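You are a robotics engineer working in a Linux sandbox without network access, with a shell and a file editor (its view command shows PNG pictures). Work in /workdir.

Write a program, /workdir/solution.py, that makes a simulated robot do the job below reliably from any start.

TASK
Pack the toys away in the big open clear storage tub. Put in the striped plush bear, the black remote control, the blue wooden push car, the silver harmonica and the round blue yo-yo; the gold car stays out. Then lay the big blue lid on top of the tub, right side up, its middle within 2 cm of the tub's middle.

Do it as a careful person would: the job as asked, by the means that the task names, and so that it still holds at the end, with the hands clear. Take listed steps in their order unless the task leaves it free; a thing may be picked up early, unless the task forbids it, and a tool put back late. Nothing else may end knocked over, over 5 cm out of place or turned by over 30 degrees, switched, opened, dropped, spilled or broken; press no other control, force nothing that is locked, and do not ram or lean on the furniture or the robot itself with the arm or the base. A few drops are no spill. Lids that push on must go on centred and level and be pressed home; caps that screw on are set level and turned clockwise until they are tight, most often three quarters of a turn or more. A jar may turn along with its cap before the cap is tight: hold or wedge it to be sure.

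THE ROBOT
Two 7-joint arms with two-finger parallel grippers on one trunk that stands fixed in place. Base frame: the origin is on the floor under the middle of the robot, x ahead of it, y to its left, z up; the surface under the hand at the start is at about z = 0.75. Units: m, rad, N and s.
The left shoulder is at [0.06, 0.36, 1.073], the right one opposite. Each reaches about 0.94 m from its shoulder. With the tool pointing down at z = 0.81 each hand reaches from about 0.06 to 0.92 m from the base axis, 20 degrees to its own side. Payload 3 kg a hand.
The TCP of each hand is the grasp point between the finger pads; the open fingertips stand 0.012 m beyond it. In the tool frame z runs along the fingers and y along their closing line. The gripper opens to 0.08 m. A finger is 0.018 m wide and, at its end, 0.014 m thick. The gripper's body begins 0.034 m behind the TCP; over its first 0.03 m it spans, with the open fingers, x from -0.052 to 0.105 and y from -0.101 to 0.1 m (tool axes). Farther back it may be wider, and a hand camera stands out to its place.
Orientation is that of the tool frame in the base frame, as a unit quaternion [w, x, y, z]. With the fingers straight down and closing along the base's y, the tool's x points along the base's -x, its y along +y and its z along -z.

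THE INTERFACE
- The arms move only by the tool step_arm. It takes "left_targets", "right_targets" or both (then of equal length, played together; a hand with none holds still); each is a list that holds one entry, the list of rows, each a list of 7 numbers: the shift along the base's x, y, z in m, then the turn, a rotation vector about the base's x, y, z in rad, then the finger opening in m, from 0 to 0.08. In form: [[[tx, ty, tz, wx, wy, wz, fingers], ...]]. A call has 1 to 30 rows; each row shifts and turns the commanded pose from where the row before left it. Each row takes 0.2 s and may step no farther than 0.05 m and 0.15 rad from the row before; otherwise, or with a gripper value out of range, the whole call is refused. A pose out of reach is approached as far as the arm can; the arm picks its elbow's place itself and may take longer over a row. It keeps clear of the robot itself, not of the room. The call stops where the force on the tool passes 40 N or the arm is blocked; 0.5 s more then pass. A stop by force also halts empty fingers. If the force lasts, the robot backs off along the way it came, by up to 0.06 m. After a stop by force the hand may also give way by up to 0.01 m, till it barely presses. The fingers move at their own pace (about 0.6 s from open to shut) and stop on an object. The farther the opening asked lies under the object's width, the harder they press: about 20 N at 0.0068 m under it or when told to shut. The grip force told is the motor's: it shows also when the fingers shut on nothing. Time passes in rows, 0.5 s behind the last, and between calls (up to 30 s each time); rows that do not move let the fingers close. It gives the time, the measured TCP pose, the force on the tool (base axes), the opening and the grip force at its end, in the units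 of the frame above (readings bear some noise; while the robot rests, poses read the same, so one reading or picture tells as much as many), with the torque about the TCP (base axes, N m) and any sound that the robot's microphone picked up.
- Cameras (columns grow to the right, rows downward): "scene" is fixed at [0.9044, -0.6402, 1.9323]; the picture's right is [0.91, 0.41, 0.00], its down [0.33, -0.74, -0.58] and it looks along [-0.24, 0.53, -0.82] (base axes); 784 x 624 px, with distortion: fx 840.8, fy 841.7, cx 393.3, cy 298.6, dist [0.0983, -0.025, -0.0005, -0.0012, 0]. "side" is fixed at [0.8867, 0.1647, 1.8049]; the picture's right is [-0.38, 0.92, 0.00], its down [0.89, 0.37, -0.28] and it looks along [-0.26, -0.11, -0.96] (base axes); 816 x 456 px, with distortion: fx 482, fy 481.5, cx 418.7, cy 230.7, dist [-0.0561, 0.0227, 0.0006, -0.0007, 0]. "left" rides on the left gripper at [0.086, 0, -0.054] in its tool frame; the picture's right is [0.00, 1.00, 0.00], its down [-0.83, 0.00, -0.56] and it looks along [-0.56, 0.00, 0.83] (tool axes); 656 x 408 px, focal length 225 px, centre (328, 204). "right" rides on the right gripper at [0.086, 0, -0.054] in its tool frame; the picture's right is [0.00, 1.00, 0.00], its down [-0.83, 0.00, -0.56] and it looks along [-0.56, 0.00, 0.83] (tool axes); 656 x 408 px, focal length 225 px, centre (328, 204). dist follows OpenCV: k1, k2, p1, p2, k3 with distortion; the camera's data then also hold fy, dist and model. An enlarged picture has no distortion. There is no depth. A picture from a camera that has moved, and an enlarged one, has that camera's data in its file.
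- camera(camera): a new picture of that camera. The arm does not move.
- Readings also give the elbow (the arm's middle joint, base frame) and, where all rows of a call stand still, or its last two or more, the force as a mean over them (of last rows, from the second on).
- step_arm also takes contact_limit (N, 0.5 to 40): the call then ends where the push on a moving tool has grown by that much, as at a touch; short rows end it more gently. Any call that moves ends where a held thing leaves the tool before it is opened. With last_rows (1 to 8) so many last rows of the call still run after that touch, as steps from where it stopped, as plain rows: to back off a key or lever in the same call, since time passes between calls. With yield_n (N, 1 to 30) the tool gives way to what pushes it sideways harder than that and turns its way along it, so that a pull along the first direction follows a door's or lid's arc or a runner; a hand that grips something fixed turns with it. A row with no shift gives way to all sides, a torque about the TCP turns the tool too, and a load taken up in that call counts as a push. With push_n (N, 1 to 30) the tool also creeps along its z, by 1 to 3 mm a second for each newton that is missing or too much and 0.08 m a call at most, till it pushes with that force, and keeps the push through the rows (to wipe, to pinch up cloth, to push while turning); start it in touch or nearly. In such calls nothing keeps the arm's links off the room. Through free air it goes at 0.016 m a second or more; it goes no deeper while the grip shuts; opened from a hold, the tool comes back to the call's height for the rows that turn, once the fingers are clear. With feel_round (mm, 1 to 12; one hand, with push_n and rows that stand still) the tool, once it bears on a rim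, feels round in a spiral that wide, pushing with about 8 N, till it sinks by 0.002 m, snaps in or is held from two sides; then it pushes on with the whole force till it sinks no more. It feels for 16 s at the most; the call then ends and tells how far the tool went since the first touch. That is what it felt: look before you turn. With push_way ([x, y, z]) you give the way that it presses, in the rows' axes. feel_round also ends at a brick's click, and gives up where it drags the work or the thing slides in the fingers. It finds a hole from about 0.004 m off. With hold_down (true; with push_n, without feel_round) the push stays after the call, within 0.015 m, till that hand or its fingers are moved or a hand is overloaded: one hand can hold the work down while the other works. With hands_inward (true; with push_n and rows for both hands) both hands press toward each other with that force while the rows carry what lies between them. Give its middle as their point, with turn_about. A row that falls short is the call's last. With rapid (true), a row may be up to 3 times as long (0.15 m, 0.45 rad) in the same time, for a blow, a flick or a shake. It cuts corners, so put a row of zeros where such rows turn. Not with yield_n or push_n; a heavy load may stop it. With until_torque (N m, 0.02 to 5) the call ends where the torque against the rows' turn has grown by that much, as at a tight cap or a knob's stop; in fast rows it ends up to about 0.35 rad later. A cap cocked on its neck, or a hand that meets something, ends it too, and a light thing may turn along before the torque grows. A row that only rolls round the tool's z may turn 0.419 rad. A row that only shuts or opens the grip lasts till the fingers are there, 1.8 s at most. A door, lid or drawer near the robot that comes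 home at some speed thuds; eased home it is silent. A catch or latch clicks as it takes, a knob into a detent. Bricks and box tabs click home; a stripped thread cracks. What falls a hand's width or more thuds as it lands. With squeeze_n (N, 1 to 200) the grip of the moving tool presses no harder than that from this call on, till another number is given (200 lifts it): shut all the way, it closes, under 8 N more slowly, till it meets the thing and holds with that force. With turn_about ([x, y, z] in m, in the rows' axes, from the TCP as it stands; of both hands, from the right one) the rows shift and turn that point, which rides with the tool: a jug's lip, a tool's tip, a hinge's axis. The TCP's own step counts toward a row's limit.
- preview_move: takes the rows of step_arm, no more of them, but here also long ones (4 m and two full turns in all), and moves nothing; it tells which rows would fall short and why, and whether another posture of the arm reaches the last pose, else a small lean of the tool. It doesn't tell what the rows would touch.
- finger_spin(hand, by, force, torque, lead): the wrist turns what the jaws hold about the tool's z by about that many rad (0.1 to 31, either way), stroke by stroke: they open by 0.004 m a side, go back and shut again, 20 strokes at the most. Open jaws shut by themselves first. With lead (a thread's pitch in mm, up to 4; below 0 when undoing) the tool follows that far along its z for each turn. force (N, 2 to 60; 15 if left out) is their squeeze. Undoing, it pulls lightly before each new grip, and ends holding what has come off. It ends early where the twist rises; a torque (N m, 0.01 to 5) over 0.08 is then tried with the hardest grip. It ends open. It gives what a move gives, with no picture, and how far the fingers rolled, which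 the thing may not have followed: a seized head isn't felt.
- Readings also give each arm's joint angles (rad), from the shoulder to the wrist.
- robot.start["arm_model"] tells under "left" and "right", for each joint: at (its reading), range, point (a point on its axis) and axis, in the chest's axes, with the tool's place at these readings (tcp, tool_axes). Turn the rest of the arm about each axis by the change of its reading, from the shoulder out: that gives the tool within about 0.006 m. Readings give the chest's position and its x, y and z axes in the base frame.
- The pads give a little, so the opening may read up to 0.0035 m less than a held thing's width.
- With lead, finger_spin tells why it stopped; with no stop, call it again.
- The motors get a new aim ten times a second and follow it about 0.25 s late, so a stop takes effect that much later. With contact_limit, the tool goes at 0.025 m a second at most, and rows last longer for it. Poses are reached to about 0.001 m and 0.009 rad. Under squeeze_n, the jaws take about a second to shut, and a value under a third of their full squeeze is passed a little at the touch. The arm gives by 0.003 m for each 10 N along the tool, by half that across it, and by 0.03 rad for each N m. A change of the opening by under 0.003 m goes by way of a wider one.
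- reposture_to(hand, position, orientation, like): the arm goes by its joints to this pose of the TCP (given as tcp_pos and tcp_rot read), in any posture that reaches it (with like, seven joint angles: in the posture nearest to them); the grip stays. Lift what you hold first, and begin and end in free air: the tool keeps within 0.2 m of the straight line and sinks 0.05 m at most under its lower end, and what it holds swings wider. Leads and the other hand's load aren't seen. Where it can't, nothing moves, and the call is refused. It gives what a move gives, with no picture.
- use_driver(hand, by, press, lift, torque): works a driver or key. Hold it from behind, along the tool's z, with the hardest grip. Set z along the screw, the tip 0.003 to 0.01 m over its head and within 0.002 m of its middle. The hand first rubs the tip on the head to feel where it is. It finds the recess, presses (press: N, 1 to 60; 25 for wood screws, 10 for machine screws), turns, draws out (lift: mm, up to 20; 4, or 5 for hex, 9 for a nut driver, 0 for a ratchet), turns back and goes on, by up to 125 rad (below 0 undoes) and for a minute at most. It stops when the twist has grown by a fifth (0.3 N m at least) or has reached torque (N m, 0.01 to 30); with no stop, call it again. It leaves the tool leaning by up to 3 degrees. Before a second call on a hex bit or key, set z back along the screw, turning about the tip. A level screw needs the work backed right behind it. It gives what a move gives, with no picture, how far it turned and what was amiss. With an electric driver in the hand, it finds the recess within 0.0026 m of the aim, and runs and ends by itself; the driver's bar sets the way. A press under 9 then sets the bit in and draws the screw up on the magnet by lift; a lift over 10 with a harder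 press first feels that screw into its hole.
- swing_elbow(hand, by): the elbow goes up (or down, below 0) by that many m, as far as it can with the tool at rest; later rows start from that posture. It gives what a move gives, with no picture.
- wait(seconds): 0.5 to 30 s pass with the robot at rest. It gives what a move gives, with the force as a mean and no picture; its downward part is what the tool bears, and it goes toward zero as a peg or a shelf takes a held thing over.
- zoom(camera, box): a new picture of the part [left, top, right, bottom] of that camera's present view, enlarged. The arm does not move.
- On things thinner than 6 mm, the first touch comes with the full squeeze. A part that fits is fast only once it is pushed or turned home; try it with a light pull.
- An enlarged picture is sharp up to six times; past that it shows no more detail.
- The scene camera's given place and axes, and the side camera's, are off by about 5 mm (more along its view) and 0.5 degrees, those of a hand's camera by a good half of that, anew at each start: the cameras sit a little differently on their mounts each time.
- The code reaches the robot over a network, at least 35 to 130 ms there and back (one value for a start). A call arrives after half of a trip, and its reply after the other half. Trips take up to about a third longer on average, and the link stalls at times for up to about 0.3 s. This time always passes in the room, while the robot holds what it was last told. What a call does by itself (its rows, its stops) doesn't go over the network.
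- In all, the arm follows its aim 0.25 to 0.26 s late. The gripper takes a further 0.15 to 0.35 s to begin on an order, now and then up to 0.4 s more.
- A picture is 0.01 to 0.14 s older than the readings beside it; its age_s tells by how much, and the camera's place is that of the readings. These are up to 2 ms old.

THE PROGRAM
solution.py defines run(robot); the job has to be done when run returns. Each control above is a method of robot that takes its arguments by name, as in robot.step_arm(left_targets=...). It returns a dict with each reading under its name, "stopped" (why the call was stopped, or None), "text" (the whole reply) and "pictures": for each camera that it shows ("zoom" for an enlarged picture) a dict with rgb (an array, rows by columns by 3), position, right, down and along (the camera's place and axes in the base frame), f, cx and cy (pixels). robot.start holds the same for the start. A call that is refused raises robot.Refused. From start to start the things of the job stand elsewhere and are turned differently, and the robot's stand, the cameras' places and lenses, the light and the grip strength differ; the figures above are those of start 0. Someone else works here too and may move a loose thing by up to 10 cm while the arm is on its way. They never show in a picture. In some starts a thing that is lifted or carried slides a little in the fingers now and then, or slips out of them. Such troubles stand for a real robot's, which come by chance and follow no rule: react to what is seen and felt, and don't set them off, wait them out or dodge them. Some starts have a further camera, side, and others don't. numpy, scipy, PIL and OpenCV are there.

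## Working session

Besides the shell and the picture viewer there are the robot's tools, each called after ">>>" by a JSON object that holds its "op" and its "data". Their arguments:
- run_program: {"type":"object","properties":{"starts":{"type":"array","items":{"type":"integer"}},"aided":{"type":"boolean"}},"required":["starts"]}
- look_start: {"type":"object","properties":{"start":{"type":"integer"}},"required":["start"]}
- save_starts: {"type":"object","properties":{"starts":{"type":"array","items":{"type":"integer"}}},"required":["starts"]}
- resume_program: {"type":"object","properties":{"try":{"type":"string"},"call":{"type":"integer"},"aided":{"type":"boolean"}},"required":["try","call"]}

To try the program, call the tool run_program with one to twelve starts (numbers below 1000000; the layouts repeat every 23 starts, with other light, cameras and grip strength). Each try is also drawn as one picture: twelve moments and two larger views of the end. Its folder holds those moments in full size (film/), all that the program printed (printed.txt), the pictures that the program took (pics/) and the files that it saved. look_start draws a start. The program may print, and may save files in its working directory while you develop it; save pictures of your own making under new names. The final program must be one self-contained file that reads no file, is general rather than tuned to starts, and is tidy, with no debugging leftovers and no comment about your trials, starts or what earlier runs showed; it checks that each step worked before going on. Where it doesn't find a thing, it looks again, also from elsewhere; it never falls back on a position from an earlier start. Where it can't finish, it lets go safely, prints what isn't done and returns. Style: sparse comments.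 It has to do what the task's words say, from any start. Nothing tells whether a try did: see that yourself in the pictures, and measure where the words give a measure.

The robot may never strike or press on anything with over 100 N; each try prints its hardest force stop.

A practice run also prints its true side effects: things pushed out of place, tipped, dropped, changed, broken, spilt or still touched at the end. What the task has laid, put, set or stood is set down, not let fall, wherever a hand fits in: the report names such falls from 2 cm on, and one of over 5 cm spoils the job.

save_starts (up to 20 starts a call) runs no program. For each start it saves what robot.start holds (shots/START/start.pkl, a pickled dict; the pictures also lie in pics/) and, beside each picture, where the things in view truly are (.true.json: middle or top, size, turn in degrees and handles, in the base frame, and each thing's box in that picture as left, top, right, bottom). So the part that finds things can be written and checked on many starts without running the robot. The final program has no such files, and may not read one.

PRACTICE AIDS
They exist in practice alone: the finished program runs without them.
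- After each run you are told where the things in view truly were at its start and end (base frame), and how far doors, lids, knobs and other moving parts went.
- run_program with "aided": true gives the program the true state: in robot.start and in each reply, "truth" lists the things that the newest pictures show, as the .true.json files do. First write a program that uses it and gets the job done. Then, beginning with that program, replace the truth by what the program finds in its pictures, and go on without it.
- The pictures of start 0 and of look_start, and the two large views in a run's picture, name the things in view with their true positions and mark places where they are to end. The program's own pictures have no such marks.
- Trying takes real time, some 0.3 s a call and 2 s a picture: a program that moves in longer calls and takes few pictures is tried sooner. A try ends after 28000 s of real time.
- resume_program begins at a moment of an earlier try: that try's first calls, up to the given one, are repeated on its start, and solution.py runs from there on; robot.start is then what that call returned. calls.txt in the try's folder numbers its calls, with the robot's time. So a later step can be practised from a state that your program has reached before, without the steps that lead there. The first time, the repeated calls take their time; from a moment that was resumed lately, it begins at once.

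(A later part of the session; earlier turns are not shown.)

```bash
cd /workdir && cat src/a_base.py src/b_models.py src/c_plan.py
```

```text
"""Pack five toys into the clear tub and lay the blue lid on it."""
from collections import Counter
from contextlib import suppress
from dataclasses import dataclass, replace
from functools import cached_property, lru_cache
from itertools import product

import cv2
import numpy as np
from scipy.ndimage import gaussian_filter1d
from scipy.optimize import least_squares
from scipy.spatial.transform import Rotation

TABLE = 0.75
SIDES = {"left": 1, "right": -1}
OTHER = {"left": "right", "right": "left"}
SHOULDER = {side: np.array([0.06, 0.36 * s, 1.073]) for side, s in SIDES.items()}
WRIST_REACH = 0.7165
OPEN = 0.08
UP = np.array([0.0, 0.0, 1.0])
DOWN = np.diag([-1.0, 1.0, -1.0, 1.0])
DEG = np.pi / 180


class Halt(Exception):
    """A move or a check went wrong, so the step is begun anew."""


class GiveUp(Exception):
    """The job cannot be finished."""


# ---------------------------------------------------------------- poses (4 x 4)

def shift(x=0.0, y=0.0, z=0.0):
    pose = np.eye(4)
    pose[:3, 3] = x, y, z
    return pose


def turn(x=0.0, y=0.0, z=0.0):
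    pose = np.eye(4)
    pose[:3, :3] = cv2.Rodrigues(np.array([x, y, z], float))[0]
    return pose


def on_table(x, y, yaw, height=0.0):
    return shift(x, y, TABLE + height) @ turn(z=yaw)


def at_height(pose, z):
    return shift(z=z - pose[2, 3]) @ pose


def apply(pose, points):
    return np.asarray(points) @ pose[:3, :3].T + pose[:3, 3]


def yaw_of(pose):
    return np.arctan2(pose[1, 0], pose[0, 0])


def wrap(angle, period=2 * np.pi):
    return (angle + period / 2) % period - period / 2


def rotvec(pose):
    return Rotation.from_matrix(pose[:3, :3]).as_rotvec()


def gap(a, b):
    return np.linalg.norm(a[:2, 3] - b[:2, 3])


def unit(vector):
    return vector / max(np.linalg.norm(vector), 1e-9)


def lean_and_yaw(side, tool):
    """Split a tool pose into its lean and a yaw that is unwrapped to suit the last joint."""
    axis = np.array([tool[1, 2], -tool[0, 2], 0.0])
    lean = unit(axis) * np.arccos(np.clip(-tool[2, 2], -1, 1))
    out = tool[:2, 3] - SHOULDER[side][:2]
    middle = np.arctan2(out[1], out[0]) - SIDES[side] * np.pi / 4
    twist = wrap(yaw_of(turn(*-lean) @ tool @ DOWN) - middle)
    return lean, middle + twist, twist


def wrist_of(side, tool, rise=0.0):
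    along = tool[:3, 2]
    flange = tool[:3, 3] - 0.207 * along
    back = SHOULDER[side] + rise * UP - flange
    return flange + 0.088 * unit(back - along * (back @ along))


def reachable(side, tool, spare=0.0):
    stretch = np.linalg.norm(wrist_of(side, tool) - SHOULDER[side])
    if not 0.23 < stretch < WRIST_REACH - spare:
        return False
    outward = tool[:2, 2] @ unit(tool[:2, 3] - SHOULDER[side][:2])
    if outward > 0.25 + stretch:
        return False
    return abs(lean_and_yaw(side, tool)[2]) < 2.6


# ---------------------------------------------------------------- shapes

def box_skin(centre, half, step):
    axes = [np.linspace(-1, 1, max(2, int(np.ceil(2 * h / step)) + 1)) for h in half]
    grid = np.stack(np.meshgrid(*axes), -1).reshape(-1, 3)
    return grid[np.abs(grid).max(1) == 1] * half + centre


def block(centre, half, powers=(10, 10), axis=2):
    """Points on a superellipsoid, which ranges from a ball (powers 2, 2) over a drum to a box."""
    cube = box_skin(np.zeros(3), half, 0.003) / half
    a, b, c = np.abs(np.roll(cube, 2 - axis, 1)).T
    n, m = powers
    return cube / (((a ** n + b ** n) ** (m / n) + c ** m) ** (1 / m))[:, None] * half + centre


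# The upright flanks of glossy things mirror the table, so they have colours of their own.
GLOSSY = {"black": "black flank", "steel": "steel flank"}
KEYS = ("orange", "black flank")


class Part:
    """A convex piece of one colour."""

    def __init__(self, colour, skin):
        self.colour, self.skin = colour, skin
        self.low, self.high = skin.min(0), skin.max(0)
        ways = box_skin(np.zeros(3), np.ones(3), 0.2)
        self.hull = skin[np.unique((skin @ ways.T).argmax(0))]


@dataclass(frozen=True)
class Grip:
    """Where the TCP goes on a thing, the width there and the closing line's turn. A risky grip only draws it nearer."""
    x: float
    z: float
    width: float
    angle: float = 0.0
    y: float = 0.0
    risk: float = 0.0
    leeway: float = 0.007


def underside(points, cell):
    points = points[np.argsort(points[:, 2])]
    return points[np.unique(np.round(points[:, :2] / cell), axis=0, return_index=True)[1]]


class Shape:
    """A thing in one way of lying: x along it, the origin under its middle.

    The first part bears the others. The period is the turn, in degrees, after which it looks the same.
    """

    def __init__(self, pieces, grips=(), roll=0, period=360):
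        pieces = [(colour, apply(turn(x=roll * DEG), skin)) for colour, skin in pieces]
        body = np.vstack([skin for colour, skin in pieces if colour not in KEYS])
        low, high = body.min(0), body.max(0)
        self.parts = []
        for colour, skin in pieces:
            skin = skin - (0, (low[1] + high[1]) / 2, low[2])
            if colour in GLOSSY:
                self.parts += [Part(colour, skin[skin[:, 2] > skin[:, 2].max() - 0.005]), Part(GLOSSY[colour], skin)]
            else:
                self.parts.append(Part(colour, skin))
        self.grips, self.period, self.round = grips, period, period == 0
        self.skin = np.vstack([part.skin for part in self.parts])
        self.hull = np.vstack([part.hull for part in self.parts])
        self.height = high[2] - low[2]
        self.middle = np.array([0, 0, self.height / 2])
        self.sole = underside(self.skin, 0.005)
        self.keys_take_load = np.ptp(self.skin[:, 2]) > self.height + 0.002


@dataclass(eq=False)
class Item:
    """The first shape is the usual one. The berth is along and across the tub, with the bear's wall below 0."""
    name: str
    shapes: list
    berth: tuple = ()
    soft: bool = False


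def bear_shapes():
    body = block((0.002, 0, 0.0315), (0.052, 0.035, 0.0315), (2, 3), 0)
    pieces = []
    for colour, start, end in (("white", -0.0065, 0.005), ("fur", -1, -0.0065), ("wool", 0.005, 1)):
        band = body[(body[:, 0] > start - 0.003) & (body[:, 0] < end + 0.003)]
        pieces.append((colour, np.clip(band, (start, -1, -1), (end, 1, 1))))
    return [Shape(pieces, [Grip(0.0, 0.038, 0.066)] + [Grip(x, 0.038, 0.066, risk=2) for x in (-0.025, 0.025)])]


def remote_shapes():
    """Its keys are on a flank of its front half, so only the rear half is gripped."""
    pieces = [("black", block((-0.037, 0, 0.0155), (0.023, 0.0145, 0.0155), (4, 20))),
              ("black", block((0.022, 0, 0.0155), (0.037, 0.012, 0.014))),
              ("orange", block((-0.032, -0.0158, 0.0165), (0.008, 0.0027, 0.007))),
              ("black flank", block((-0.002, -0.0138, 0.0165), (0.007, 0.0027, 0.007)))]
    return [Shape(pieces, [Grip(0.024, 0.022, width), Grip(0.046, 0.022, width, risk=2)], roll)
            for roll, width in ((0, 0.024), (180, 0.024), (90, 0.029), (-90, 0.029))]


CABIN = -0.009


def car_shapes():
    pieces = [("blue", block((0, 0, 0.024), (0.0625, 0.02, 0.015))),
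              ("tan", block((CABIN, 0, 0.0505), (0.0285, 0.018, 0.0115), (8, 8)))]
    pieces += [("tan", block((x, y, 0.016), (0.016, 0.005, 0.016), (2, 10), 1))
               for x, y in product((-0.038, 0.038), (-0.026, 0.026))]
    upright = [Grip(-0.002, 0.054, 0.037), Grip(CABIN, 0.055, 0.057, np.pi / 2)]
    upright += [Grip(CABIN, 0.058, 0.057, np.pi / 2, y, 2 + 60 * abs(y)) for y in (-0.018, -0.009, 0.009, 0.018)]
    upright += [Grip(x, 0.058, 0.037, risk=2) for x in (-0.03, 0.013)]
    upright += [Grip(x, 0.032, 0.062, risk=2) for x in (-0.044, 0.044)]
    shapes = [Shape(pieces, upright)]
    for s in (1, -1):
        ends = [Grip(x, 0.046, 0.039, y=s * 0.0115, risk=2) for x in (-0.05, 0.042)]
        shapes.append(Shape(pieces, [Grip(0.0, 0.042, 0.053, y=-s * 0.0045)] + ends, s * 90))
    ends = [Grip(x, 0.048, 0.062, risk=2) for x in (-0.04, 0.04)]
    return shapes + [Shape(pieces, [Grip(0.0, 0.044, 0.04)] + ends, 180)]


def harmonica_shapes():
    pieces = [("steel", block((0, 0, 0.0105), (0.051, 0.014, 0.0105), (20, 10)))]
    return [Shape(pieces, [Grip(x, z, width, risk=2 * (x != 0)) for x in (0.0, -0.034, 0.034)], roll, 180)
            for roll, z, width in ((0, 0.018, 0.028), (90, 0.021, 0.022))]


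def yoyo_shapes():
    pieces = [("blue", block((0, 0, z), (0.0275, 0.0275, 0.0085), (2, 3))) for z in (0.0085, 0.0275)]
    # Pinched too far short of its middle, it squirts away.
    flat = [Grip(x, 0.029, 0.055, risk=risk, leeway=min(0.007, 0.0195 - x))
            for x, risk in ((0.0, 0), (0.006, 2), (0.01, 2.6), (0.013, 3.6), (0.0145, 4.8), (0.016, 6.5), (0.0175, 10))]
    on_edge = [Grip(0.0, 0.036, 0.036)] + [Grip(x, 0.036, 0.036, risk=2) for x in (-0.014, 0.014)]
    return [Shape(pieces, flat, period=0), Shape(pieces, on_edge, 90, 180)]


BEAR = Item("plush bear", bear_shapes(), (0.0, -0.062), soft=True)
REMOTE = Item("remote control", remote_shapes(), (-0.034, 0.006))
CAR = Item("push car", car_shapes(), (-0.014, 0.057))
HARMONICA = Item("harmonica", harmonica_shapes(), (-0.036, 0.006))
YOYO = Item("yo-yo", yoyo_shapes(), (0.058, -0.006))
TOYS = (BEAR, REMOTE, CAR, HARMONICA, YOYO)

TUB_RIM, TUB_HEIGHT, TUB_FLOOR = 0.1205, 0.108, 0.004
TUB_WALL, TUB_TAPER = 0.0975, 0.182
HEADROOM = 0.096
LID_BEAD, LID_SEAT = 0.1212, 0.100


def squircle(half, z, count=96, power=3.08):
    angle = np.linspace(0, 2 * np.pi, count, endpoint=False)
    c, s = np.cos(angle), np.sin(angle)
    radius = half / (np.abs(c) ** power + np.abs(s) ** power) ** (1 / power)
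    return np.column_stack([radius * c, radius * s, np.full(count, z)])


TUB = Shape([("milky", np.vstack([squircle(0.099, 0), squircle(0.123, TUB_HEIGHT)]))])
LID_RINGS = (0.1269, 0), (0.1259, 0.0115), (0.122, 0.014), (0.117, 0.014), (0.112, 0.014)
LID_SHAPE = Shape([("azure", np.vstack([squircle(half, z, 160) for half, z in LID_RINGS]))], period=90)
LID = Item("lid", [LID_SHAPE])

# Sections of a finger: tool z, and how far its two faces lie outside the pad.
FINGER = ((0.012, 0, 0.014), (0.004, 0, 0.015), (-0.006, 0, 0.016), (-0.015, 0.01, 0.021), (-0.025, 0.01, 0.026))


@lru_cache(maxsize=None)
def hand_skin(opening):
    """Points on the fingers, the gripper's body, its camera and the wrist, in the tool frame."""
    lens = shift(0.0925, 0, -0.066) @ turn(y=-34 * DEG)
    stalk = shift(0.055, 0, -0.086) @ turn(y=-20 * DEG)
    skins = [box_skin((0, 0, -0.073), (0.021, 0.1, 0.038), 0.008),
             box_skin((0, 0, -0.085), (0.031, 0.05, 0.025), 0.012),
             box_skin((-0.038, 0, -0.066), (0.014, 0.016, 0.02), 0.008),
             apply(lens, box_skin((0, 0, 0), (0.012, 0.012, 0.012), 0.008)),
             apply(stalk, box_skin((0, 0, 0), (0.03, 0.005, 0.005), 0.008)),
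             box_skin((0, -0.06, -0.135), (0.025, 0.03, 0.02), 0.015)]
    skins += [squircle(0.046, z, 24, 2) for z in np.arange(-0.25, -0.11, 0.015)]
    for s in (-1, 1):
        for z, inner, outer in FINGER:
            centre = (0, s * (opening + inner + outer) / 2, z)
            skins.append(box_skin(centre, (0.0095, (outer - inner) / 2, 0), 0.005))
    return np.unique(np.vstack(skins), axis=0)


@dataclass
class Sighting:
    shape: Shape
    pose: np.ndarray
    score: float = 0.0

    @property
    def middle(self):
        return apply(self.pose, self.shape.middle)

    @property
    def tilt(self):
        return np.arccos(min(1, self.pose[2, 2]))

    @property
    def bottom(self):
        return apply(self.pose, self.shape.hull)[:, 2].min()

    @property
    def top(self):
        return apply(self.pose, self.shape.hull)[:, 2].max()


# ---------------------------------------------------------------- planning

CELL = 0.002
CORNER = np.array([0.0, -1.0])
GRID = np.stack(np.meshgrid(np.arange(680), np.arange(1000), indexing="ij"), -1) * CELL + CORNER


def disc(radius):
    return cv2.getStructuringElement(cv2.MORPH_ELLIPSE, (2 * int(round(radius)) + 1,) * 2)


def squircle_norm(pose, points, power=3.08):
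    local = (points - pose[:2, 3]) @ pose[:2, :2]
    return (np.abs(local) ** power).sum(-1) ** (1 / power)


class Relief:
    """Heights over the table on a fine grid; all that is under a height counts as solid."""

    def __init__(self, z=None):
        self.z = np.zeros(GRID.shape[:2], np.float32) if z is None else z.astype(np.float32)

    def __or__(self, other):
        return Relief(np.maximum(self.z, other.z))

    def index(self, points):
        cells = np.rint((points[..., :2] - CORNER) / CELL).astype(np.int32)
        return cells[..., 0] * self.z.shape[1] + cells[..., 1]

    def at(self, points):
        return self.z.take(self.index(points), mode="clip")

    def with_thing(self, thing):
        points = apply(thing.pose, thing.shape.skin)
        z = np.zeros_like(self.z)
        np.maximum.at(z.reshape(-1), self.index(points) % z.size, points[:, 2] - TABLE)
        return self | Relief(cv2.morphologyEx(z, cv2.MORPH_CLOSE, disc(2)))

    def with_tub(self, tub):
        i, j = ((tub[:2, 3] - CORNER) / CELL).astype(int)
        window = np.s_[max(0, i - 80):i + 80, max(0, j - 80):j + 80]
        norm = squircle_norm(tub, GRID[window])
        z = np.zeros_like(self.z)
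        z[window] = np.clip((norm - TUB_WALL) / TUB_TAPER, TUB_FLOOR, TUB_HEIGHT) * (norm < TUB_RIM + 0.003)
        return self | Relief(z)

    def grown(self, margin):
        return Relief(cv2.dilate(self.z, disc(margin / CELL)))

    def overlap(self, points):
        """How far the deepest of these points lies under the relief."""
        return (self.at(points) + TABLE - points[:, 2]).max()

    def sweep(self, points, move):
        return max(self.overlap(points + part * move * (1, 1, 0)) for part in np.linspace(0.07, 1, 14))

    def hurdle(self, points, move):
        """How far the points that are clear now must rise to stay clear along this level move."""
        return self.sweep(points[self.at(points) + TABLE < points[:, 2] + 0.001], move)

    def landing(self, offsets, spots):
        """The height at which a cloud of points, lowered at each spot, first touches."""
        index = self.index(spots)[:, None] + self.index(offsets[:, :2] + CORNER)
        return (self.z.take(index, mode="clip") - offsets[:, 2].astype(np.float32)).max(1)


@dataclass
class Grasp:
    side: str
    tool: np.ndarray
    held: np.ndarray
    grip: Grip
    opening: float
    cost: float


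@dataclass
class Stow:
    tool: np.ndarray
    rest: np.ndarray
    fall: float
    cost: float


# The arm picks its own posture, so the forearm may hang this much lower than reckoned.
SAG = 0.02


def forearm_skin(side, tool):
    """Points round the wrist joint and the forearm, which holds it from the inner side."""
    wrist = wrist_of(side, tool, 0.2)
    inward = SIDES[side] * unit(np.cross(wrist - tool[:3, 3], tool[:3, 2]))
    back = SHOULDER[side] + 0.2 * UP - wrist
    back = unit(back - inward * (back @ inward))
    frame = shift(*wrist)
    frame[:3, :3] = np.column_stack([back, np.cross(inward, back), inward])
    rings = [squircle(radius, z, 24, 2) for z, radius in zip(np.linspace(-0.055, 0.125, 10), [0.04] + [0.05] * 8 + [0.035])]
    rings += [squircle(0.047, d, 24, 2)[:, ::-1] + (0, 0, 0.08 - 0.35 * d) for d in np.arange(0.02, 0.24, 0.015)]
    return apply(frame, np.vstack(rings))


def repeats(tool, tried, within=0.012):
    return sum(gap(tool, old) < within and np.abs(tool - old)[:3, :3].max() < 0.2 for old in tried)


def approaches(toy, thing):
    """The reachable tool poses for each grip, with how the thing then sits in the hand and a cost for leaning."""
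    shape = thing.shape
    turns = np.arange(0, 360, 10) if shape.round else (0, 180)
    rolls = (0, 8, -8) if shape.round else (0, 8, -8, 16, -16, 24, -24)
    skews = (0,) if shape.round or toy.soft else (0, 15, -15)
    pitches = [0] + [s * pitch for pitch in (8, 16, 24, 30, 34, 38, 42, 46) for s in (1, -1)]
    for half_turn, roll, skew, pitch in product(turns, rolls, skews, pitches):
        lying = thing.pose @ turn(z=half_turn * DEG) if shape.round else thing.pose
        pitched = turn(y=pitch * DEG) @ DOWN
        attitude = turn(z=skew * DEG) @ turn(x=roll * DEG) @ pitched
        cost = abs(pitch) / 16 + abs(roll) / (16 if toy.soft else 5) + abs(skew) / 5
        sides = list(SIDES)
        for grip in shape.grips:
            square = shift(grip.x, grip.y, grip.z) @ turn(z=0 if shape.round else grip.angle + half_turn * DEG)
            tool = lying @ square @ attitude
            for side in [side for side in sides if reachable(side, tool)]:
                # A hard thing squares itself to the pads as they shut.
                held = np.linalg.inv(square @ (attitude if toy.soft else pitched))
                yield Grasp(side, tool, held, grip, OPEN, cost + grip.risk + 0.6 * (not reachable(side, tool, 0.006)))
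                if shape.round:
                    sides.remove(side)


def grasps(toy, thing, others, tried):
    """The ways to grip a thing from above, the plainest and roomiest first."""
    own = Relief().with_thing(thing)
    tight, roomy = others.grown(0.003), others.grown(0.012)
    sole = apply(thing.pose, thing.shape.sole)
    wedged = max(0, tight.overlap(sole))
    found = []
    for grasp in approaches(toy, thing):
        options = []
        for slack, slack_cost in ((0.024, 0.0), (0.012, 0.7)):
            opening = min(OPEN, grasp.grip.width + slack)
            hand = apply(grasp.tool, hand_skin(opening))
            if own.overlap(hand) <= (0.012 if toy.soft else -0.001) and hand[:, 2].min() > TABLE + 0.002:
                squeeze = 600 * max(0, tight.overlap(hand) + 0.002) + min(1, 100 * max(0, roomy.overlap(hand) + 0.003))
                options.append((slack_cost + squeeze, opening))
        if options:
            cost, opening = min(options)
            squared = np.c_[apply(grasp.tool @ grasp.held, thing.shape.sole)[:, :2], sole[:, 2]]
            cost += 300 * max(0, tight.overlap(squared) - wedged)
            graze = roomy.overlap(forearm_skin(grasp.side, grasp.tool))
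            cost += 600 * max(0, graze) + 200 * max(0, graze + SAG / 2) + repeats(grasp.tool, tried)
            found.append(replace(grasp, opening=opening, cost=grasp.cost + cost))
    return sorted(found, key=lambda grasp: grasp.cost)


def release_opening(toy, grip):
    return min(OPEN, grip.width + (0.008 if toy.soft else 0.007))


def berths(toy, tub, packed):
    """The toy's place in those turns and mirrorings of the packing pattern that best agree with what is in the tub.

    The harmonica's is on the remote, or on the car's roof if it would press the remote's keys.
    """
    if toy is HARMONICA and CAR in packed and any(thing.shape.keys_take_load for thing in packed.values()):
        return [packed[CAR].pose @ shift(CABIN)]
    frames = [tub @ turn(z=k * np.pi / 2) @ np.diag([mirror, 1.0, 1.0, 1.0])
              for k, mirror in product(range(4), (1, -1))]
    misfit = np.array([sum(gap(frame @ shift(*other.berth), thing.pose) for other, thing in packed.items())
                       for frame in frames])
    return [frame @ shift(*toy.berth) for frame, off in zip(frames, misfit) if off < misfit.min() + 0.02]


class Packer:
    """Finds where a held toy can be set down in the tub: low, steady, and with room for the hand."""

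    def __init__(self, tub, packed, margin=0.0):
        self.tub, self.packed = tub, packed
        walls, hard, soft = Relief().with_tub(tub), Relief(), Relief()
        for toy, thing in packed.items():
            if toy.soft:
                soft = soft.with_thing(thing)
            else:
                hard = hard.with_thing(thing)
        self.ground = walls | hard | soft
        self.padded = walls.grown(0.004 + margin) | hard.grown(0.002 + margin / 2) | soft
        squashed = Relief(cv2.erode(soft.z, disc(2)) - 0.008)
        self.snug = walls.grown(0.002 + margin) | hard.grown(0.002 + margin / 2) | squashed
        steps = np.arange(-0.072, 0.073, 0.004)
        spots = np.stack(np.meshgrid(steps, steps), -1).reshape(-1, 2) + np.rint(tub[:2, 3] / CELL) * CELL
        self.spots = spots[squircle_norm(tub, spots) < 0.072]

    def best(self, toy, shape, grasp):
        """Try the toy's berth with ample room round the hand, then with little, then the whole tub."""
        step = 30 if shape.round else 90
        stow = self.search(toy, shape, grasp, self.padded, 0.022, step)
        if not stow or stow.cost > 0.03:
            stow = self.search(toy, shape, grasp, self.snug, 0.022, step, stow)
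        if not stow or stow.cost > 0.04:
            stow = self.search(toy, shape, grasp, self.padded, 1.0, 22.5, stow)
        return stow

    def search(self, toy, shape, grasp, bounds, stray, yaw_step, best=None):
        hand = hand_skin(release_opening(toy, grasp.grip))
        to_tool = shift(*-shape.middle) @ np.linalg.inv(grasp.held)
        rolls = (0, 15, -15, 24, -24, 30, -30, 36, -36) if toy.soft else (0, 7, -7, 14, -14)
        pitches = (0, 10, -10, 20, -20, 30, -30) if shape.round else (0, 8, -8)
        quarters = [(shape.sole[:, 0] * a > 0.004) & (shape.sole[:, 1] * b > 0.003)
                    for a, b in product((1, -1), repeat=2)]
        bed = self.ground if toy.soft else bounds
        pull = 1.5 if toy.soft else 0.5
        # A round toy slides off a perch.
        gravity = 1.0 if shape.round else 0.3
        places = berths(toy, self.tub, self.packed)
        for yaw in yaw_of(self.tub) + np.arange(0, 360, yaw_step) * DEG:
            off = np.min([np.linalg.norm(self.spots - place[:2, 3], axis=1)
                          + (0 if shape.round else 0.04 * abs(wrap(yaw - yaw_of(place), np.pi)))
                          for place in places], 0)
            spots, off = self.spots[off < stray], off[off < stray]
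            if not len(spots):
                continue
            sole = apply(turn(z=yaw), shape.sole)
            props = np.array([self.ground.landing(sole[quarter], spots) for quarter in quarters])
            rest, wobble = props.mean(0), np.ptp(props, axis=0)
            top = props.max(0) + shape.height + 0.3 * wobble
            base = gravity * rest + 0.5 * wobble + pull * off + 10 * np.maximum(0, top - HEADROOM)
            for roll, pitch in product(rolls, pitches):
                tilt_cost = (abs(roll) * (0.2 if toy.soft else 1) + abs(pitch)) * 0.0003
                keep = np.flatnonzero(base + tilt_cost < (best.cost if best else 1.0))
                if not len(keep):
                    continue
                attitude = turn(z=yaw) @ turn(y=pitch * DEG) @ turn(x=roll * DEG)
                cloud = apply(attitude @ to_tool, hand)
                cloud = cloud[cloud[:, 2] < TUB_HEIGHT - shape.middle[2]]
                height = np.maximum(bounds.landing(cloud, spots[keep]) + 0.001,
                                    bed.landing(apply(attitude, shape.sole - shape.middle), spots[keep]))
                fall = np.maximum(0, height - shape.middle[2] - rest[keep])
                cost = base[keep] + tilt_cost + fall + 2 * np.maximum(0, fall - 0.015)
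                for i in np.argsort(cost)[:6]:
                    if best and cost[i] >= best.cost:
                        break
                    tool = shift(*spots[keep[i]], TABLE + height[i]) @ attitude @ to_tool
                    if (reachable(grasp.side, tool, 0.006) and reachable(grasp.side, shift(z=0.17) @ tool, 0.003)
                            and self.padded.overlap(forearm_skin(grasp.side, tool)) < -SAG):
                        best = Stow(tool, on_table(*spots[keep[i]], yaw, rest[keep[i]]), fall[i], cost[i])
                        break
        return best


def plan_stow(toy, thing, options, packer):
    """The grasp that gives the best pick and set-down together, with that set-down."""
    best, stows = None, {}
    for grasp in options:
        if (best and grasp.cost > best[0] - 0.3) or len(stows) >= 24:
            break
        key = (grasp.side, np.round(grasp.held, 3).tobytes())
        if grasp.grip.risk or key in stows:
            continue
        stow = stows[key] = packer.best(toy, thing.shape, grasp)
        if stow and (best is None or grasp.cost + 100 * stow.cost < best[0]):
            best = (grasp.cost + 100 * stow.cost, grasp, stow)
    return best and best[1:]


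def plan_draw(thing, options, others, tub):
    """A grasp, a free place that is easier to pick from, and the lift needed on the way there."""
    sole = apply(thing.pose, thing.shape.sole) - thing.pose[:3, 3]
    spots = GRID[::5, ::5].reshape(-1, 2)
    way = np.linalg.norm(spots - thing.pose[:2, 3], axis=1)
    spots, way = spots[way < 0.3], way[way < 0.3]
    near = others.grown(0.012)
    cost = 4 * way + 1000 * near.landing(sole, spots) + 30 * others.grown(0.034).landing(sole, spots)
    cost += 30 * np.maximum(0, 0.245 - squircle_norm(tub, spots)) + 100 * (spots[:, 0] < 0.42)
    stretch = {side: np.linalg.norm(spots - SHOULDER[side][:2], axis=1) for side in SIDES}
    packers = [side for side in SIDES if np.linalg.norm(tub[:2, 3] - SHOULDER[side][:2]) < 0.78] or SIDES
    cost += 40 * np.maximum(0, np.min([stretch[side] for side in packers], 0) - 0.775)
    ranked = np.argsort(cost)[:np.count_nonzero(cost < 8)]
    sector = np.arctan2(*(spots - thing.pose[:2, 3]).T) // (15 * DEG) + 100 * np.digitize(way, (0.02, 0.05, 0.09, 0.15))
    choice = ranked[np.sort(np.unique(sector[ranked], return_index=True)[1])]
    best = None
    for grasp in options[:12]:
        body = np.vstack([apply(grasp.tool, hand_skin(grasp.opening)), sole + thing.pose[:3, 3]])
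        before = forearm_skin(grasp.side, grasp.tool)
        for i in choice:
            if best and grasp.cost + cost[i] > best[0]:
                break
            move = np.append(spots[i] - thing.pose[:2, 3], TABLE - thing.pose[2, 3])
            tool = shift(*move) @ grasp.tool
            if not reachable(grasp.side, tool):
                continue
            after = forearm_skin(grasp.side, tool)
            clash = max(0, near.overlap(apply(tool, hand_skin(grasp.opening))), near.overlap(after) + SAG)
            hurdle = max(near.hurdle(body, move), others.hurdle(body, move))
            for relief in (near, others):
                graze = relief.sweep(np.vstack([before, after - move]), move)
                if graze > relief.overlap(before) + 0.003:
                    hurdle = max(hurdle, graze + SAG)
            lift = 0.0015 if hurdle < 0.001 else hurdle + 0.015 / (1 + grasp.grip.risk)
            total = grasp.cost + cost[i] + 600 * clash + (10 + 8 * grasp.grip.risk ** 2) * lift
            if lift < 0.14 and (best is None or total < best[0]):
                best = (total, grasp, move, lift)
    return best and best[1:]


def sagging(held):
    """How the lid sits in the hand, roughly, once it hangs by the pinched edge."""
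    edge = np.linalg.inv(held)[:3, 3]
    return held @ shift(*edge) @ turn(*10 * DEG * unit(np.cross(edge, UP))) @ shift(*-edge)


def plan_lid(lid, tub, others, tried):
    """A grasp on the lid's bead, and the lid's pose on the tub."""
    near = others.grown(0.012)
    grip, opening = Grip(0.0, 0.015, 0.016, y=LID_BEAD, leeway=0.009), 0.04
    plans = []
    for side, edge, half_turn, quarter, pitch in product(SIDES, range(4), (0, np.pi), range(4), (0, 0.2, -0.2, 0.4, -0.4)):
        pinch = turn(z=edge * np.pi / 2) @ shift(0, grip.y, grip.z + 0.01 * abs(pitch)) @ turn(z=half_turn) @ turn(y=pitch) @ DOWN
        seat = shift(z=LID_SEAT) @ turn(z=quarter * np.pi / 2)
        goal = tub @ seat
        tools = [lid @ pinch, goal @ pinch]
        if not all(reachable(side, shift(z=dz) @ tool, 0.01) for tool in tools for dz in (0, 0.1)):
            continue
        outer = [SIDES[side] * (tool[1, 3] - thing[1, 3]) / LID_BEAD for tool, thing in zip(tools, (lid, goal))]
        cost = abs(wrap(yaw_of(goal) - yaw_of(lid))) - 0.5 * outer[1] - 0.2 * outer[0] + repeats(tools[0], tried, 0.06)
        cost += 0.2 * sum(abs(lean_and_yaw(side, tool)[2]) for tool in tools)
        cost += 5 * abs(pitch) + 20 * (1 + tools[0][2, 2])
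        cost += 600 * max(0, near.overlap(apply(tools[0], hand_skin(opening))), near.overlap(forearm_skin(side, tools[0])) + SAG)
        # The height of a leaning lid is known only roughly, so the fingers feel on down for it.
        raised = tools[0][2, 3] - pinch[2, 3] - TABLE
        extra = raised if raised < 0.02 else 0.005
        deep = replace(grip, leeway=grip.leeway + max(extra, 0))
        plans.append((Grasp(side, shift(z=-extra) @ tools[0], np.linalg.inv(pinch), deep, opening, cost), seat))
    if not plans:
        raise Halt("no hand reaches both the lid and the tub")
    return min(plans, key=lambda plan: plan[0].cost)
```

```bash
cd /workdir && cat src/e_arm.py src/f_world.py
```

```text
# ---------------------------------------------------------------- moving

TRAVEL = TABLE + 0.22
UPPER_ARM, FOREARM = 0.3266, 0.3928


def plain_posture(side, tool):
    """Joint angles, roughly, with the elbow upright between shoulder and wrist."""
    x, y, z = reach = wrist_of(side, tool) - SHOULDER[side]
    span = min(np.linalg.norm(reach), WRIST_REACH)
    raised = np.arccos((span ** 2 + UPPER_ARM ** 2 - FOREARM ** 2) / (2 * span * UPPER_ARM))
    bent = np.arccos((span ** 2 - UPPER_ARM ** 2 - FOREARM ** 2) / (2 * FOREARM * UPPER_ARM))
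    shoulder, elbow = np.arctan2(np.hypot(x, y), z) - raised - 14.6 * DEG, bent + 26.7 * DEG
    wrist = np.pi - shoulder - elbow - np.arcsin(tool[:2, 2] @ unit(reach[:2]))
    s = SIDES[side]
    return np.array([-s * np.arctan2(y, x), shoulder, 0, elbow, 0, wrist, s * lean_and_yaw(side, tool)[2] - np.pi / 4])


class Arms:
    """Straight, guarded moves of the two hands, and their latest readings."""

    def __init__(self, robot):
        self.robot, self.reading = robot, robot.start
        self.aim = {side: self.pose(side) for side in SIDES}
        self.opening = dict.fromkeys(SIDES, OPEN)

    def pose(self, side):
        pose = shift(*self.reading[f"{side}_tcp_pos"])
        pose[:3, :3] = Rotation.from_quat(np.roll(self.reading[f"{side}_tcp_rot"], -1)).as_matrix()
        return pose

    def width(self, side):
        return self.reading[f"{side}_width"]

    def holds(self, side):
        self.reading = self.robot.wait(seconds=0.5)
        return self.opening[side] == 0 and self.width(side) > 0.005

    def rows(self, side, waypoints, stride):
        rows, here = [], self.aim[side]
        for goal in waypoints:
            start, end = (np.r_[pose[:3, 3], np.hstack(lean_and_yaw(side, pose)[:2])] for pose in (here, goal))
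            change = end - start
            swing = np.linalg.norm(change[3:6]) + abs(change[6])
            count = int(np.ceil(max(np.linalg.norm(change[:3]) / stride, swing / min(0.14, 5 * stride), 1)))
            pace = np.ones(count) if count < 3 else np.r_[0.3, 0.7, np.ones(count), 0.6, 0.3, 0.15]
            for part in np.cumsum(pace) / pace.sum():
                state = start + part * change
                there = shift(*state[:3]) @ turn(*state[3:6]) @ turn(z=state[6]) @ DOWN
                step = np.r_[there[:3, 3] - here[:3, 3], rotvec(there @ np.linalg.inv(here)), self.opening[side]]
                rows.append(step.tolist())
                here = there
        return rows

    def follow(self, routes, stride, **options):
        """Move the hands along their waypoints, to arrive together, until a stop; gives how far short they ended."""
        rows = {side: self.rows(side, route, stride) for side, route in routes.items()}
        count = max(map(len, rows.values()))
        for side in rows:
            rows[side][:0] = [[0.0] * 6 + [float(self.opening[side])]] * (count - len(rows[side]))
        for first in range(0, count, 30):
            targets = {f"{side}_targets": [rows[side][first:first + 30]] for side in rows}
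            self.reading = self.robot.step_arm(**targets, **options)
            if self.reading["stopped"]:
                break
        misses = []
        for side, route in routes.items():
            off = np.linalg.inv(self.pose(side)) @ route[-1]
            misses.append(max(np.linalg.norm(off[:3, 3]), 0.1 * np.linalg.norm(rotvec(off))))
            self.aim[side] = self.pose(side) if self.reading["stopped"] or misses[-1] > 0.006 else route[-1]
        return max(misses)

    def go_both(self, routes, stride=0.04):
        if self.follow(routes, stride) > 0.012 or self.reading["stopped"]:
            raise Halt(self.reading["stopped"] or "the arm fell short")

    def go(self, side, *waypoints, stride=0.04):
        self.go_both({side: waypoints}, stride)

    def feel(self, side, goal, force=2.5):
        """Creep toward the goal until a touch; gives the way that is left."""
        self.aim[side] = self.pose(side)
        return self.follow({side: [goal]}, 0.004, contact_limit=force)

    def set_fingers(self, side, opening, squeeze=200):
        self.opening[side] = opening
        self.follow({side: [self.aim[side]]}, 0.04, squeeze_n=squeeze)

    def route(self, side, goal):
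        """Up, across at a height that clears the tub, and down."""
        here = self.aim[side]
        if gap(here, goal) < 0.012 and np.abs(here - goal)[:3, :3].max() < 0.12:
            return [goal]
        return [at_height(pose, TRAVEL) for pose in (here, goal) if pose[2, 3] < TRAVEL - 0.005] + [goal]

    def unwind(self, side):
        """Bring a drifted elbow upright, since the arm cannot stretch out from such a posture."""
        if abs(self.reading[f"{side}_joint angles"][2]) < 0.4:
            return
        self.follow({side: [at_height(self.aim[side], max(self.aim[side][2, 3], TRAVEL + 0.03))]}, 0.04)
        pose = self.pose(side)
        with suppress(self.robot.Refused):
            self.reading = self.robot.reposture_to(
                hand=side, position=pose[:3, 3].tolist(), like=plain_posture(side, pose).tolist(),
                orientation=np.roll(Rotation.from_matrix(pose[:3, :3]).as_quat(), 1).tolist())
            self.aim[side] = pose

    def travel(self, goals):
        """Take the empty hands to these poses, opening them on the way."""
        for side in goals:
            self.unwind(side)
            self.opening[side] = OPEN
        self.go_both({side: self.route(side, goal) for side, goal in goals.items()})

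    def park(self, side):
        rest = shift(0.52, 0.6 * SIDES[side], TABLE + 0.33) @ DOWN
        if gap(self.aim[side], rest) > 0.02:
            self.travel({side: rest})

    def reach(self, side, goal):
        self.park(OTHER[side])
        self.travel({side: goal})


# ---------------------------------------------------------------- keeping track

# Camera places for the left hand, mirrored for the right: x, y, height, heading and slant.
TOURS = (((0.40, 0.24, 0.36, 0, 12), (0.58, 0.36, 0.30, -75, 26), (0.62, 0.20, 0.32, -5, 32), (0.56, 0.44, 0.36, 0, 20)),
         ((0.66, 0.34, 0.32, 0, 24), (0.52, 0.17, 0.36, -15, 14), (0.34, 0.30, 0.34, -40, 14), (0.42, 0.50, 0.38, 15, 14)))
FOUND, SEEN = 0.52, 0.4


def vantage(side, point, aside):
    """A pose for looking down on a point, as steeply as the reach allows."""
    out = point[:2] - SHOULDER[side][:2]
    heading, height = np.arctan2(out[1], out[0]), np.clip(point[2] - TABLE + 0.26, 0.31, 0.37)
    for slant in np.arange(8, 60, 4) * DEG:
        place = apply(shift(*point) @ turn(z=heading), (-0.31 * np.tan(slant - 8 * DEG), aside, 0))
        tool = looking_from(*place[:2], height, heading, slant)
        if reachable(side, tool, 0.02):
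            break
    return tool


def drift(a, b):
    """The farthest that any point of a thing lies apart between two sightings."""
    if a.shape is not b.shape:
        return np.inf
    return np.linalg.norm(apply(a.pose, a.shape.hull) - apply(b.pose, a.shape.hull), axis=1).max()


class World:
    """What is known of the things, and the looks that keep it up to date."""

    def __init__(self, robot, arms):
        self.robot, self.arms = robot, arms
        self.mounts = {}
        self.tub = self.clutter = None
        self.mapped = False
        self.things, self.lost = {}, {}
        self.vacated = []
        self.inspection = None

    def lose(self, item, point):
        self.things.pop(item, None)
        self.lost[item] = point

    def put(self, item, thing):
        self.lost.pop(item, None)
        self.things[item] = thing

    def in_tub(self, point, margin=0.0):
        return squircle_norm(self.tub, point[..., :2]) < TUB_WALL + margin

    def packed(self, but=None):
        return {item: thing for item, thing in self.things.items()
                if item in TOYS and item is not but and self.in_tub(thing.middle)}

    def blue_toys(self):
        return [self.things[toy] for toy in (CAR, YOYO) if toy in self.things]

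    def over_tub(self, but=None):
        """What may hide the tub or a toy in it."""
        lid = self.things.get(LID)
        return list(self.packed(but).values()) + ([lid] if lid and lid.top > TABLE + 0.05 else [])

    def obstacles(self, but):
        relief = self.clutter.with_tub(self.tub)
        for item, thing in self.things.items():
            if item is not but:
                relief = relief.with_thing(thing)
        return relief

    def surround(self, item):
        others = [thing for other, thing in self.things.items() if other is not item and other is not LID]
        if item is LID or item in self.packed():
            return Surround(others)
        return Surround(others + [Sighting(TUB, self.tub)], self.clutter)

    def shoot(self, side):
        picture = self.robot.camera(camera=side)["pictures"][side]
        return View(side, picture, self.arms.width(side), self.mounts.get(side, np.eye(4)))

    def look_over(self, point, side=None):
        side = side or ("left" if point[1] > 0 else "right")
        views = []
        for aside in (-0.06, 0.06):
            self.arms.reach(side, vantage(side, point, aside))
            views.append(self.shoot(side))
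        return views

    def survey(self):
        """Look over the whole table, and again from elsewhere, until all is found."""
        for number, tour in enumerate(TOURS * 2):
            views = []
            for x, y, height, heading, slant in tour:
                self.arms.travel({side: looking_from(x, s * y, height, s * heading * DEG, slant * DEG)
                                  for side, s in SIDES.items()})
                views += map(self.shoot, SIDES)
            if not self.find_tub(views):
                continue
            if not self.mounts:
                self.calibrate(views)
            if number > 1 or not self.mapped:
                self.clutter, self.mapped = map_clutter(views), False
            for item in (LID, BEAR, CAR, YOYO, REMOTE, HARMONICA):
                if item not in self.things:
                    self.find(item, views)
            if len(self.things) > len(TOYS):
                if not self.mapped:
                    self.clutter, self.mapped = map_clutter(views, [*self.things.values(), Sighting(TUB, self.tub)]), True
                return
        missing = ["tub"] if self.tub is None else [item.name for item in (*TOYS, LID) if item not in self.things]
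        raise GiveUp("these are not to be seen: " + ", ".join(missing))

    def calibrate(self, views):
        """Find how the cameras sit on their mounts, from these views and steep ones of the empty tub."""
        steep = [view for side in SIDES for view in self.look_over(self.tub[:3, 3], side)]
        before = self.tub
        if self.find_tub(steep):
            self.tub, self.mounts, _ = fit_tub(steep + views * int(gap(before, self.tub) < 0.012), self.tub, calibrate=True)

    def move_tub(self, tub):
        if self.tub is not None:
            tub = on_table(*tub[:2, 3], yaw_of(self.tub) + wrap(yaw_of(tub) - yaw_of(self.tub), np.pi / 2))
            for thing in self.packed().values():
                thing.pose = tub @ np.linalg.inv(self.tub) @ thing.pose
        self.tub = tub

    def correct_tub(self, tub, views, hiders):
        """A single view is trusted only for a clear move, the more so when the lid hides most of the rim."""
        covered = any(thing.shape is LID_SHAPE for thing in [*hiders, *self.over_tub()])
        if len(views) > 1 or gap(tub, self.tub) > (0.018 if covered else 0.006):
            self.move_tub(tub)

    def track_tub(self, views, hiders=()):
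        """Tells whether the tub is still seen about where it was."""
        tub, _, share = fit_tub(views, self.tub, [*hiders, *self.over_tub()])
        seen = share > 0.7 or share > 0.4 and gap(tub, self.tub) < 0.006
        if seen:
            self.correct_tub(tub, views, hiders)
        return seen

    def find_tub(self, views, hiders=()):
        if self.tub is not None and self.track_tub(views, hiders):
            return True
        fits = [fit_tub(views, guess, hiders) for guess in guess_tub(views)]
        tub, _, share = max(fits, key=lambda fit: fit[2], default=(None, None, 0))
        if share > 0.55:
            self.correct_tub(tub, views, hiders)
        return share > 0.55

    def find(self, item, views):
        """Search these views for a thing outside the tub."""
        surround = self.surround(item)
        allowed = (PLAN[..., 0] > 0.2) & (np.abs(PLAN[..., 1]) < 0.7)
        if item is not LID:
            taken = self.clutter
            for thing in surround.things:
                taken = taken if thing.shape is TUB else taken.with_thing(thing)
            allowed &= (taken.at(PLAN) == 0) & ~self.in_tub(PLAN, 0.008)
        misses = sum(np.linalg.norm(PLAN - place[:2], axis=2) < 0.03 for other, place in self.vacated if other is item)
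        allowed &= misses < (2 if self.mapped else 1)
        may_lean = item is LID and item in self.lost
        thing = find_thing(views, item, surround, allowed, (0.0, 0.05, LID_SEAT) if may_lean else (0.0,))
        if thing and may_lean:
            lid = fit_lid(views, thing, self.blue_toys())
            propped = lid.tilt > 5 * DEG or max(lid.top, thing.top) > TABLE + 0.04
            if lid.score > thing.score + (-0.02 if propped else 0.025):
                thing = lid
        if thing and thing.score > FOUND:
            self.put(item, thing)
        return item in self.things

    def recheck(self, item, side):
        """The thing as this hand sees it now, near where it was."""
        thing = self.things[item]
        matcher = Matcher([self.shoot(side)], thing, self.surround(item))
        best = matcher.fit(thing, FLAT)
        if self.arms.aim[side][2, 3] > thing.top + 0.03 and thing.tilt < DEG:
            other = matcher.fit_any(item, thing)
            best = other if other.score > best.score + 0.015 else best
        return matcher.scored(best)

    def inspect(self):
        """Measure the tub and what lies in it or on it."""
        lid = self.things.get(LID)
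        if lid and (self.in_tub(lid.middle) or lid.bottom > TABLE + 0.07):
            return self.inspect_lid(lid)
        views = self.look_over(self.tub[:3, 3])
        if not self.find_tub(views):
            return self.survey()
        if self.inspection:
            for view, earlier in zip(views, self.inspection[0]):
                # Steel has the colour of the tub's floor, so there it shows only as a change.
                new = novelty(view, earlier, self.tub @ np.linalg.inv(self.inspection[1]))
                view.paints.update({colour: view.paints[colour] * new for colour in ("steel", "steel flank")})
        for toy in TOYS[::-1]:
            if toy in self.packed() or toy in self.lost and self.in_tub(self.lost[toy], 0.1):
                self.find_inside(toy, views)
        if HARMONICA in self.things and HARMONICA not in self.packed():
            self.inspection = views, self.tub

    def inspect_lid(self, lid):
        lid = fit_lid(self.look_over(lid.middle), lid, self.blue_toys())
        if lid.score < FOUND:
            return self.lose(LID, lid.middle)
        self.put(LID, lid)
        # The lid lies this low only with the rim in its groove, and then it shows where the tub is.
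        if lid.tilt < 2 * DEG and abs(lid.pose[2, 3] - TABLE - LID_SEAT) < 0.003:
            self.move_tub(lid.pose)

    def find_inside(self, toy, views):
        surround = Surround(self.over_tub(toy))
        fits = []
        if toy in self.things:
            matcher = Matcher(views, self.things[toy], surround)
            if matcher.whole < 0.6:
                return
            fits.append(matcher.scored(matcher.fit(self.things[toy], LOOSE)))
        if not fits or fits[0].score < FOUND:
            fits.append(find_thing(views, toy, surround, self.in_tub(PLAN), (TUB_FLOOR, 0.04)))
        best = max(filter(None, fits), key=lambda fit: fit.score, default=None)
        risen = best and toy in self.things and best.top > self.things[toy].top + 0.02
        if best and best.score > (FOUND if risen else SEEN):
            self.put(toy, best)

    def refresh(self):
        """Look for what was lost round where it was last, then in the tub, then everywhere."""
        if self.tub is None:
            self.survey()
        for item, point in list(self.lost.items()):
            self.find(item, self.look_over(point))
        self.inspect()
        if self.lost:
            self.vacated += self.lost.items()
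            self.survey()
```

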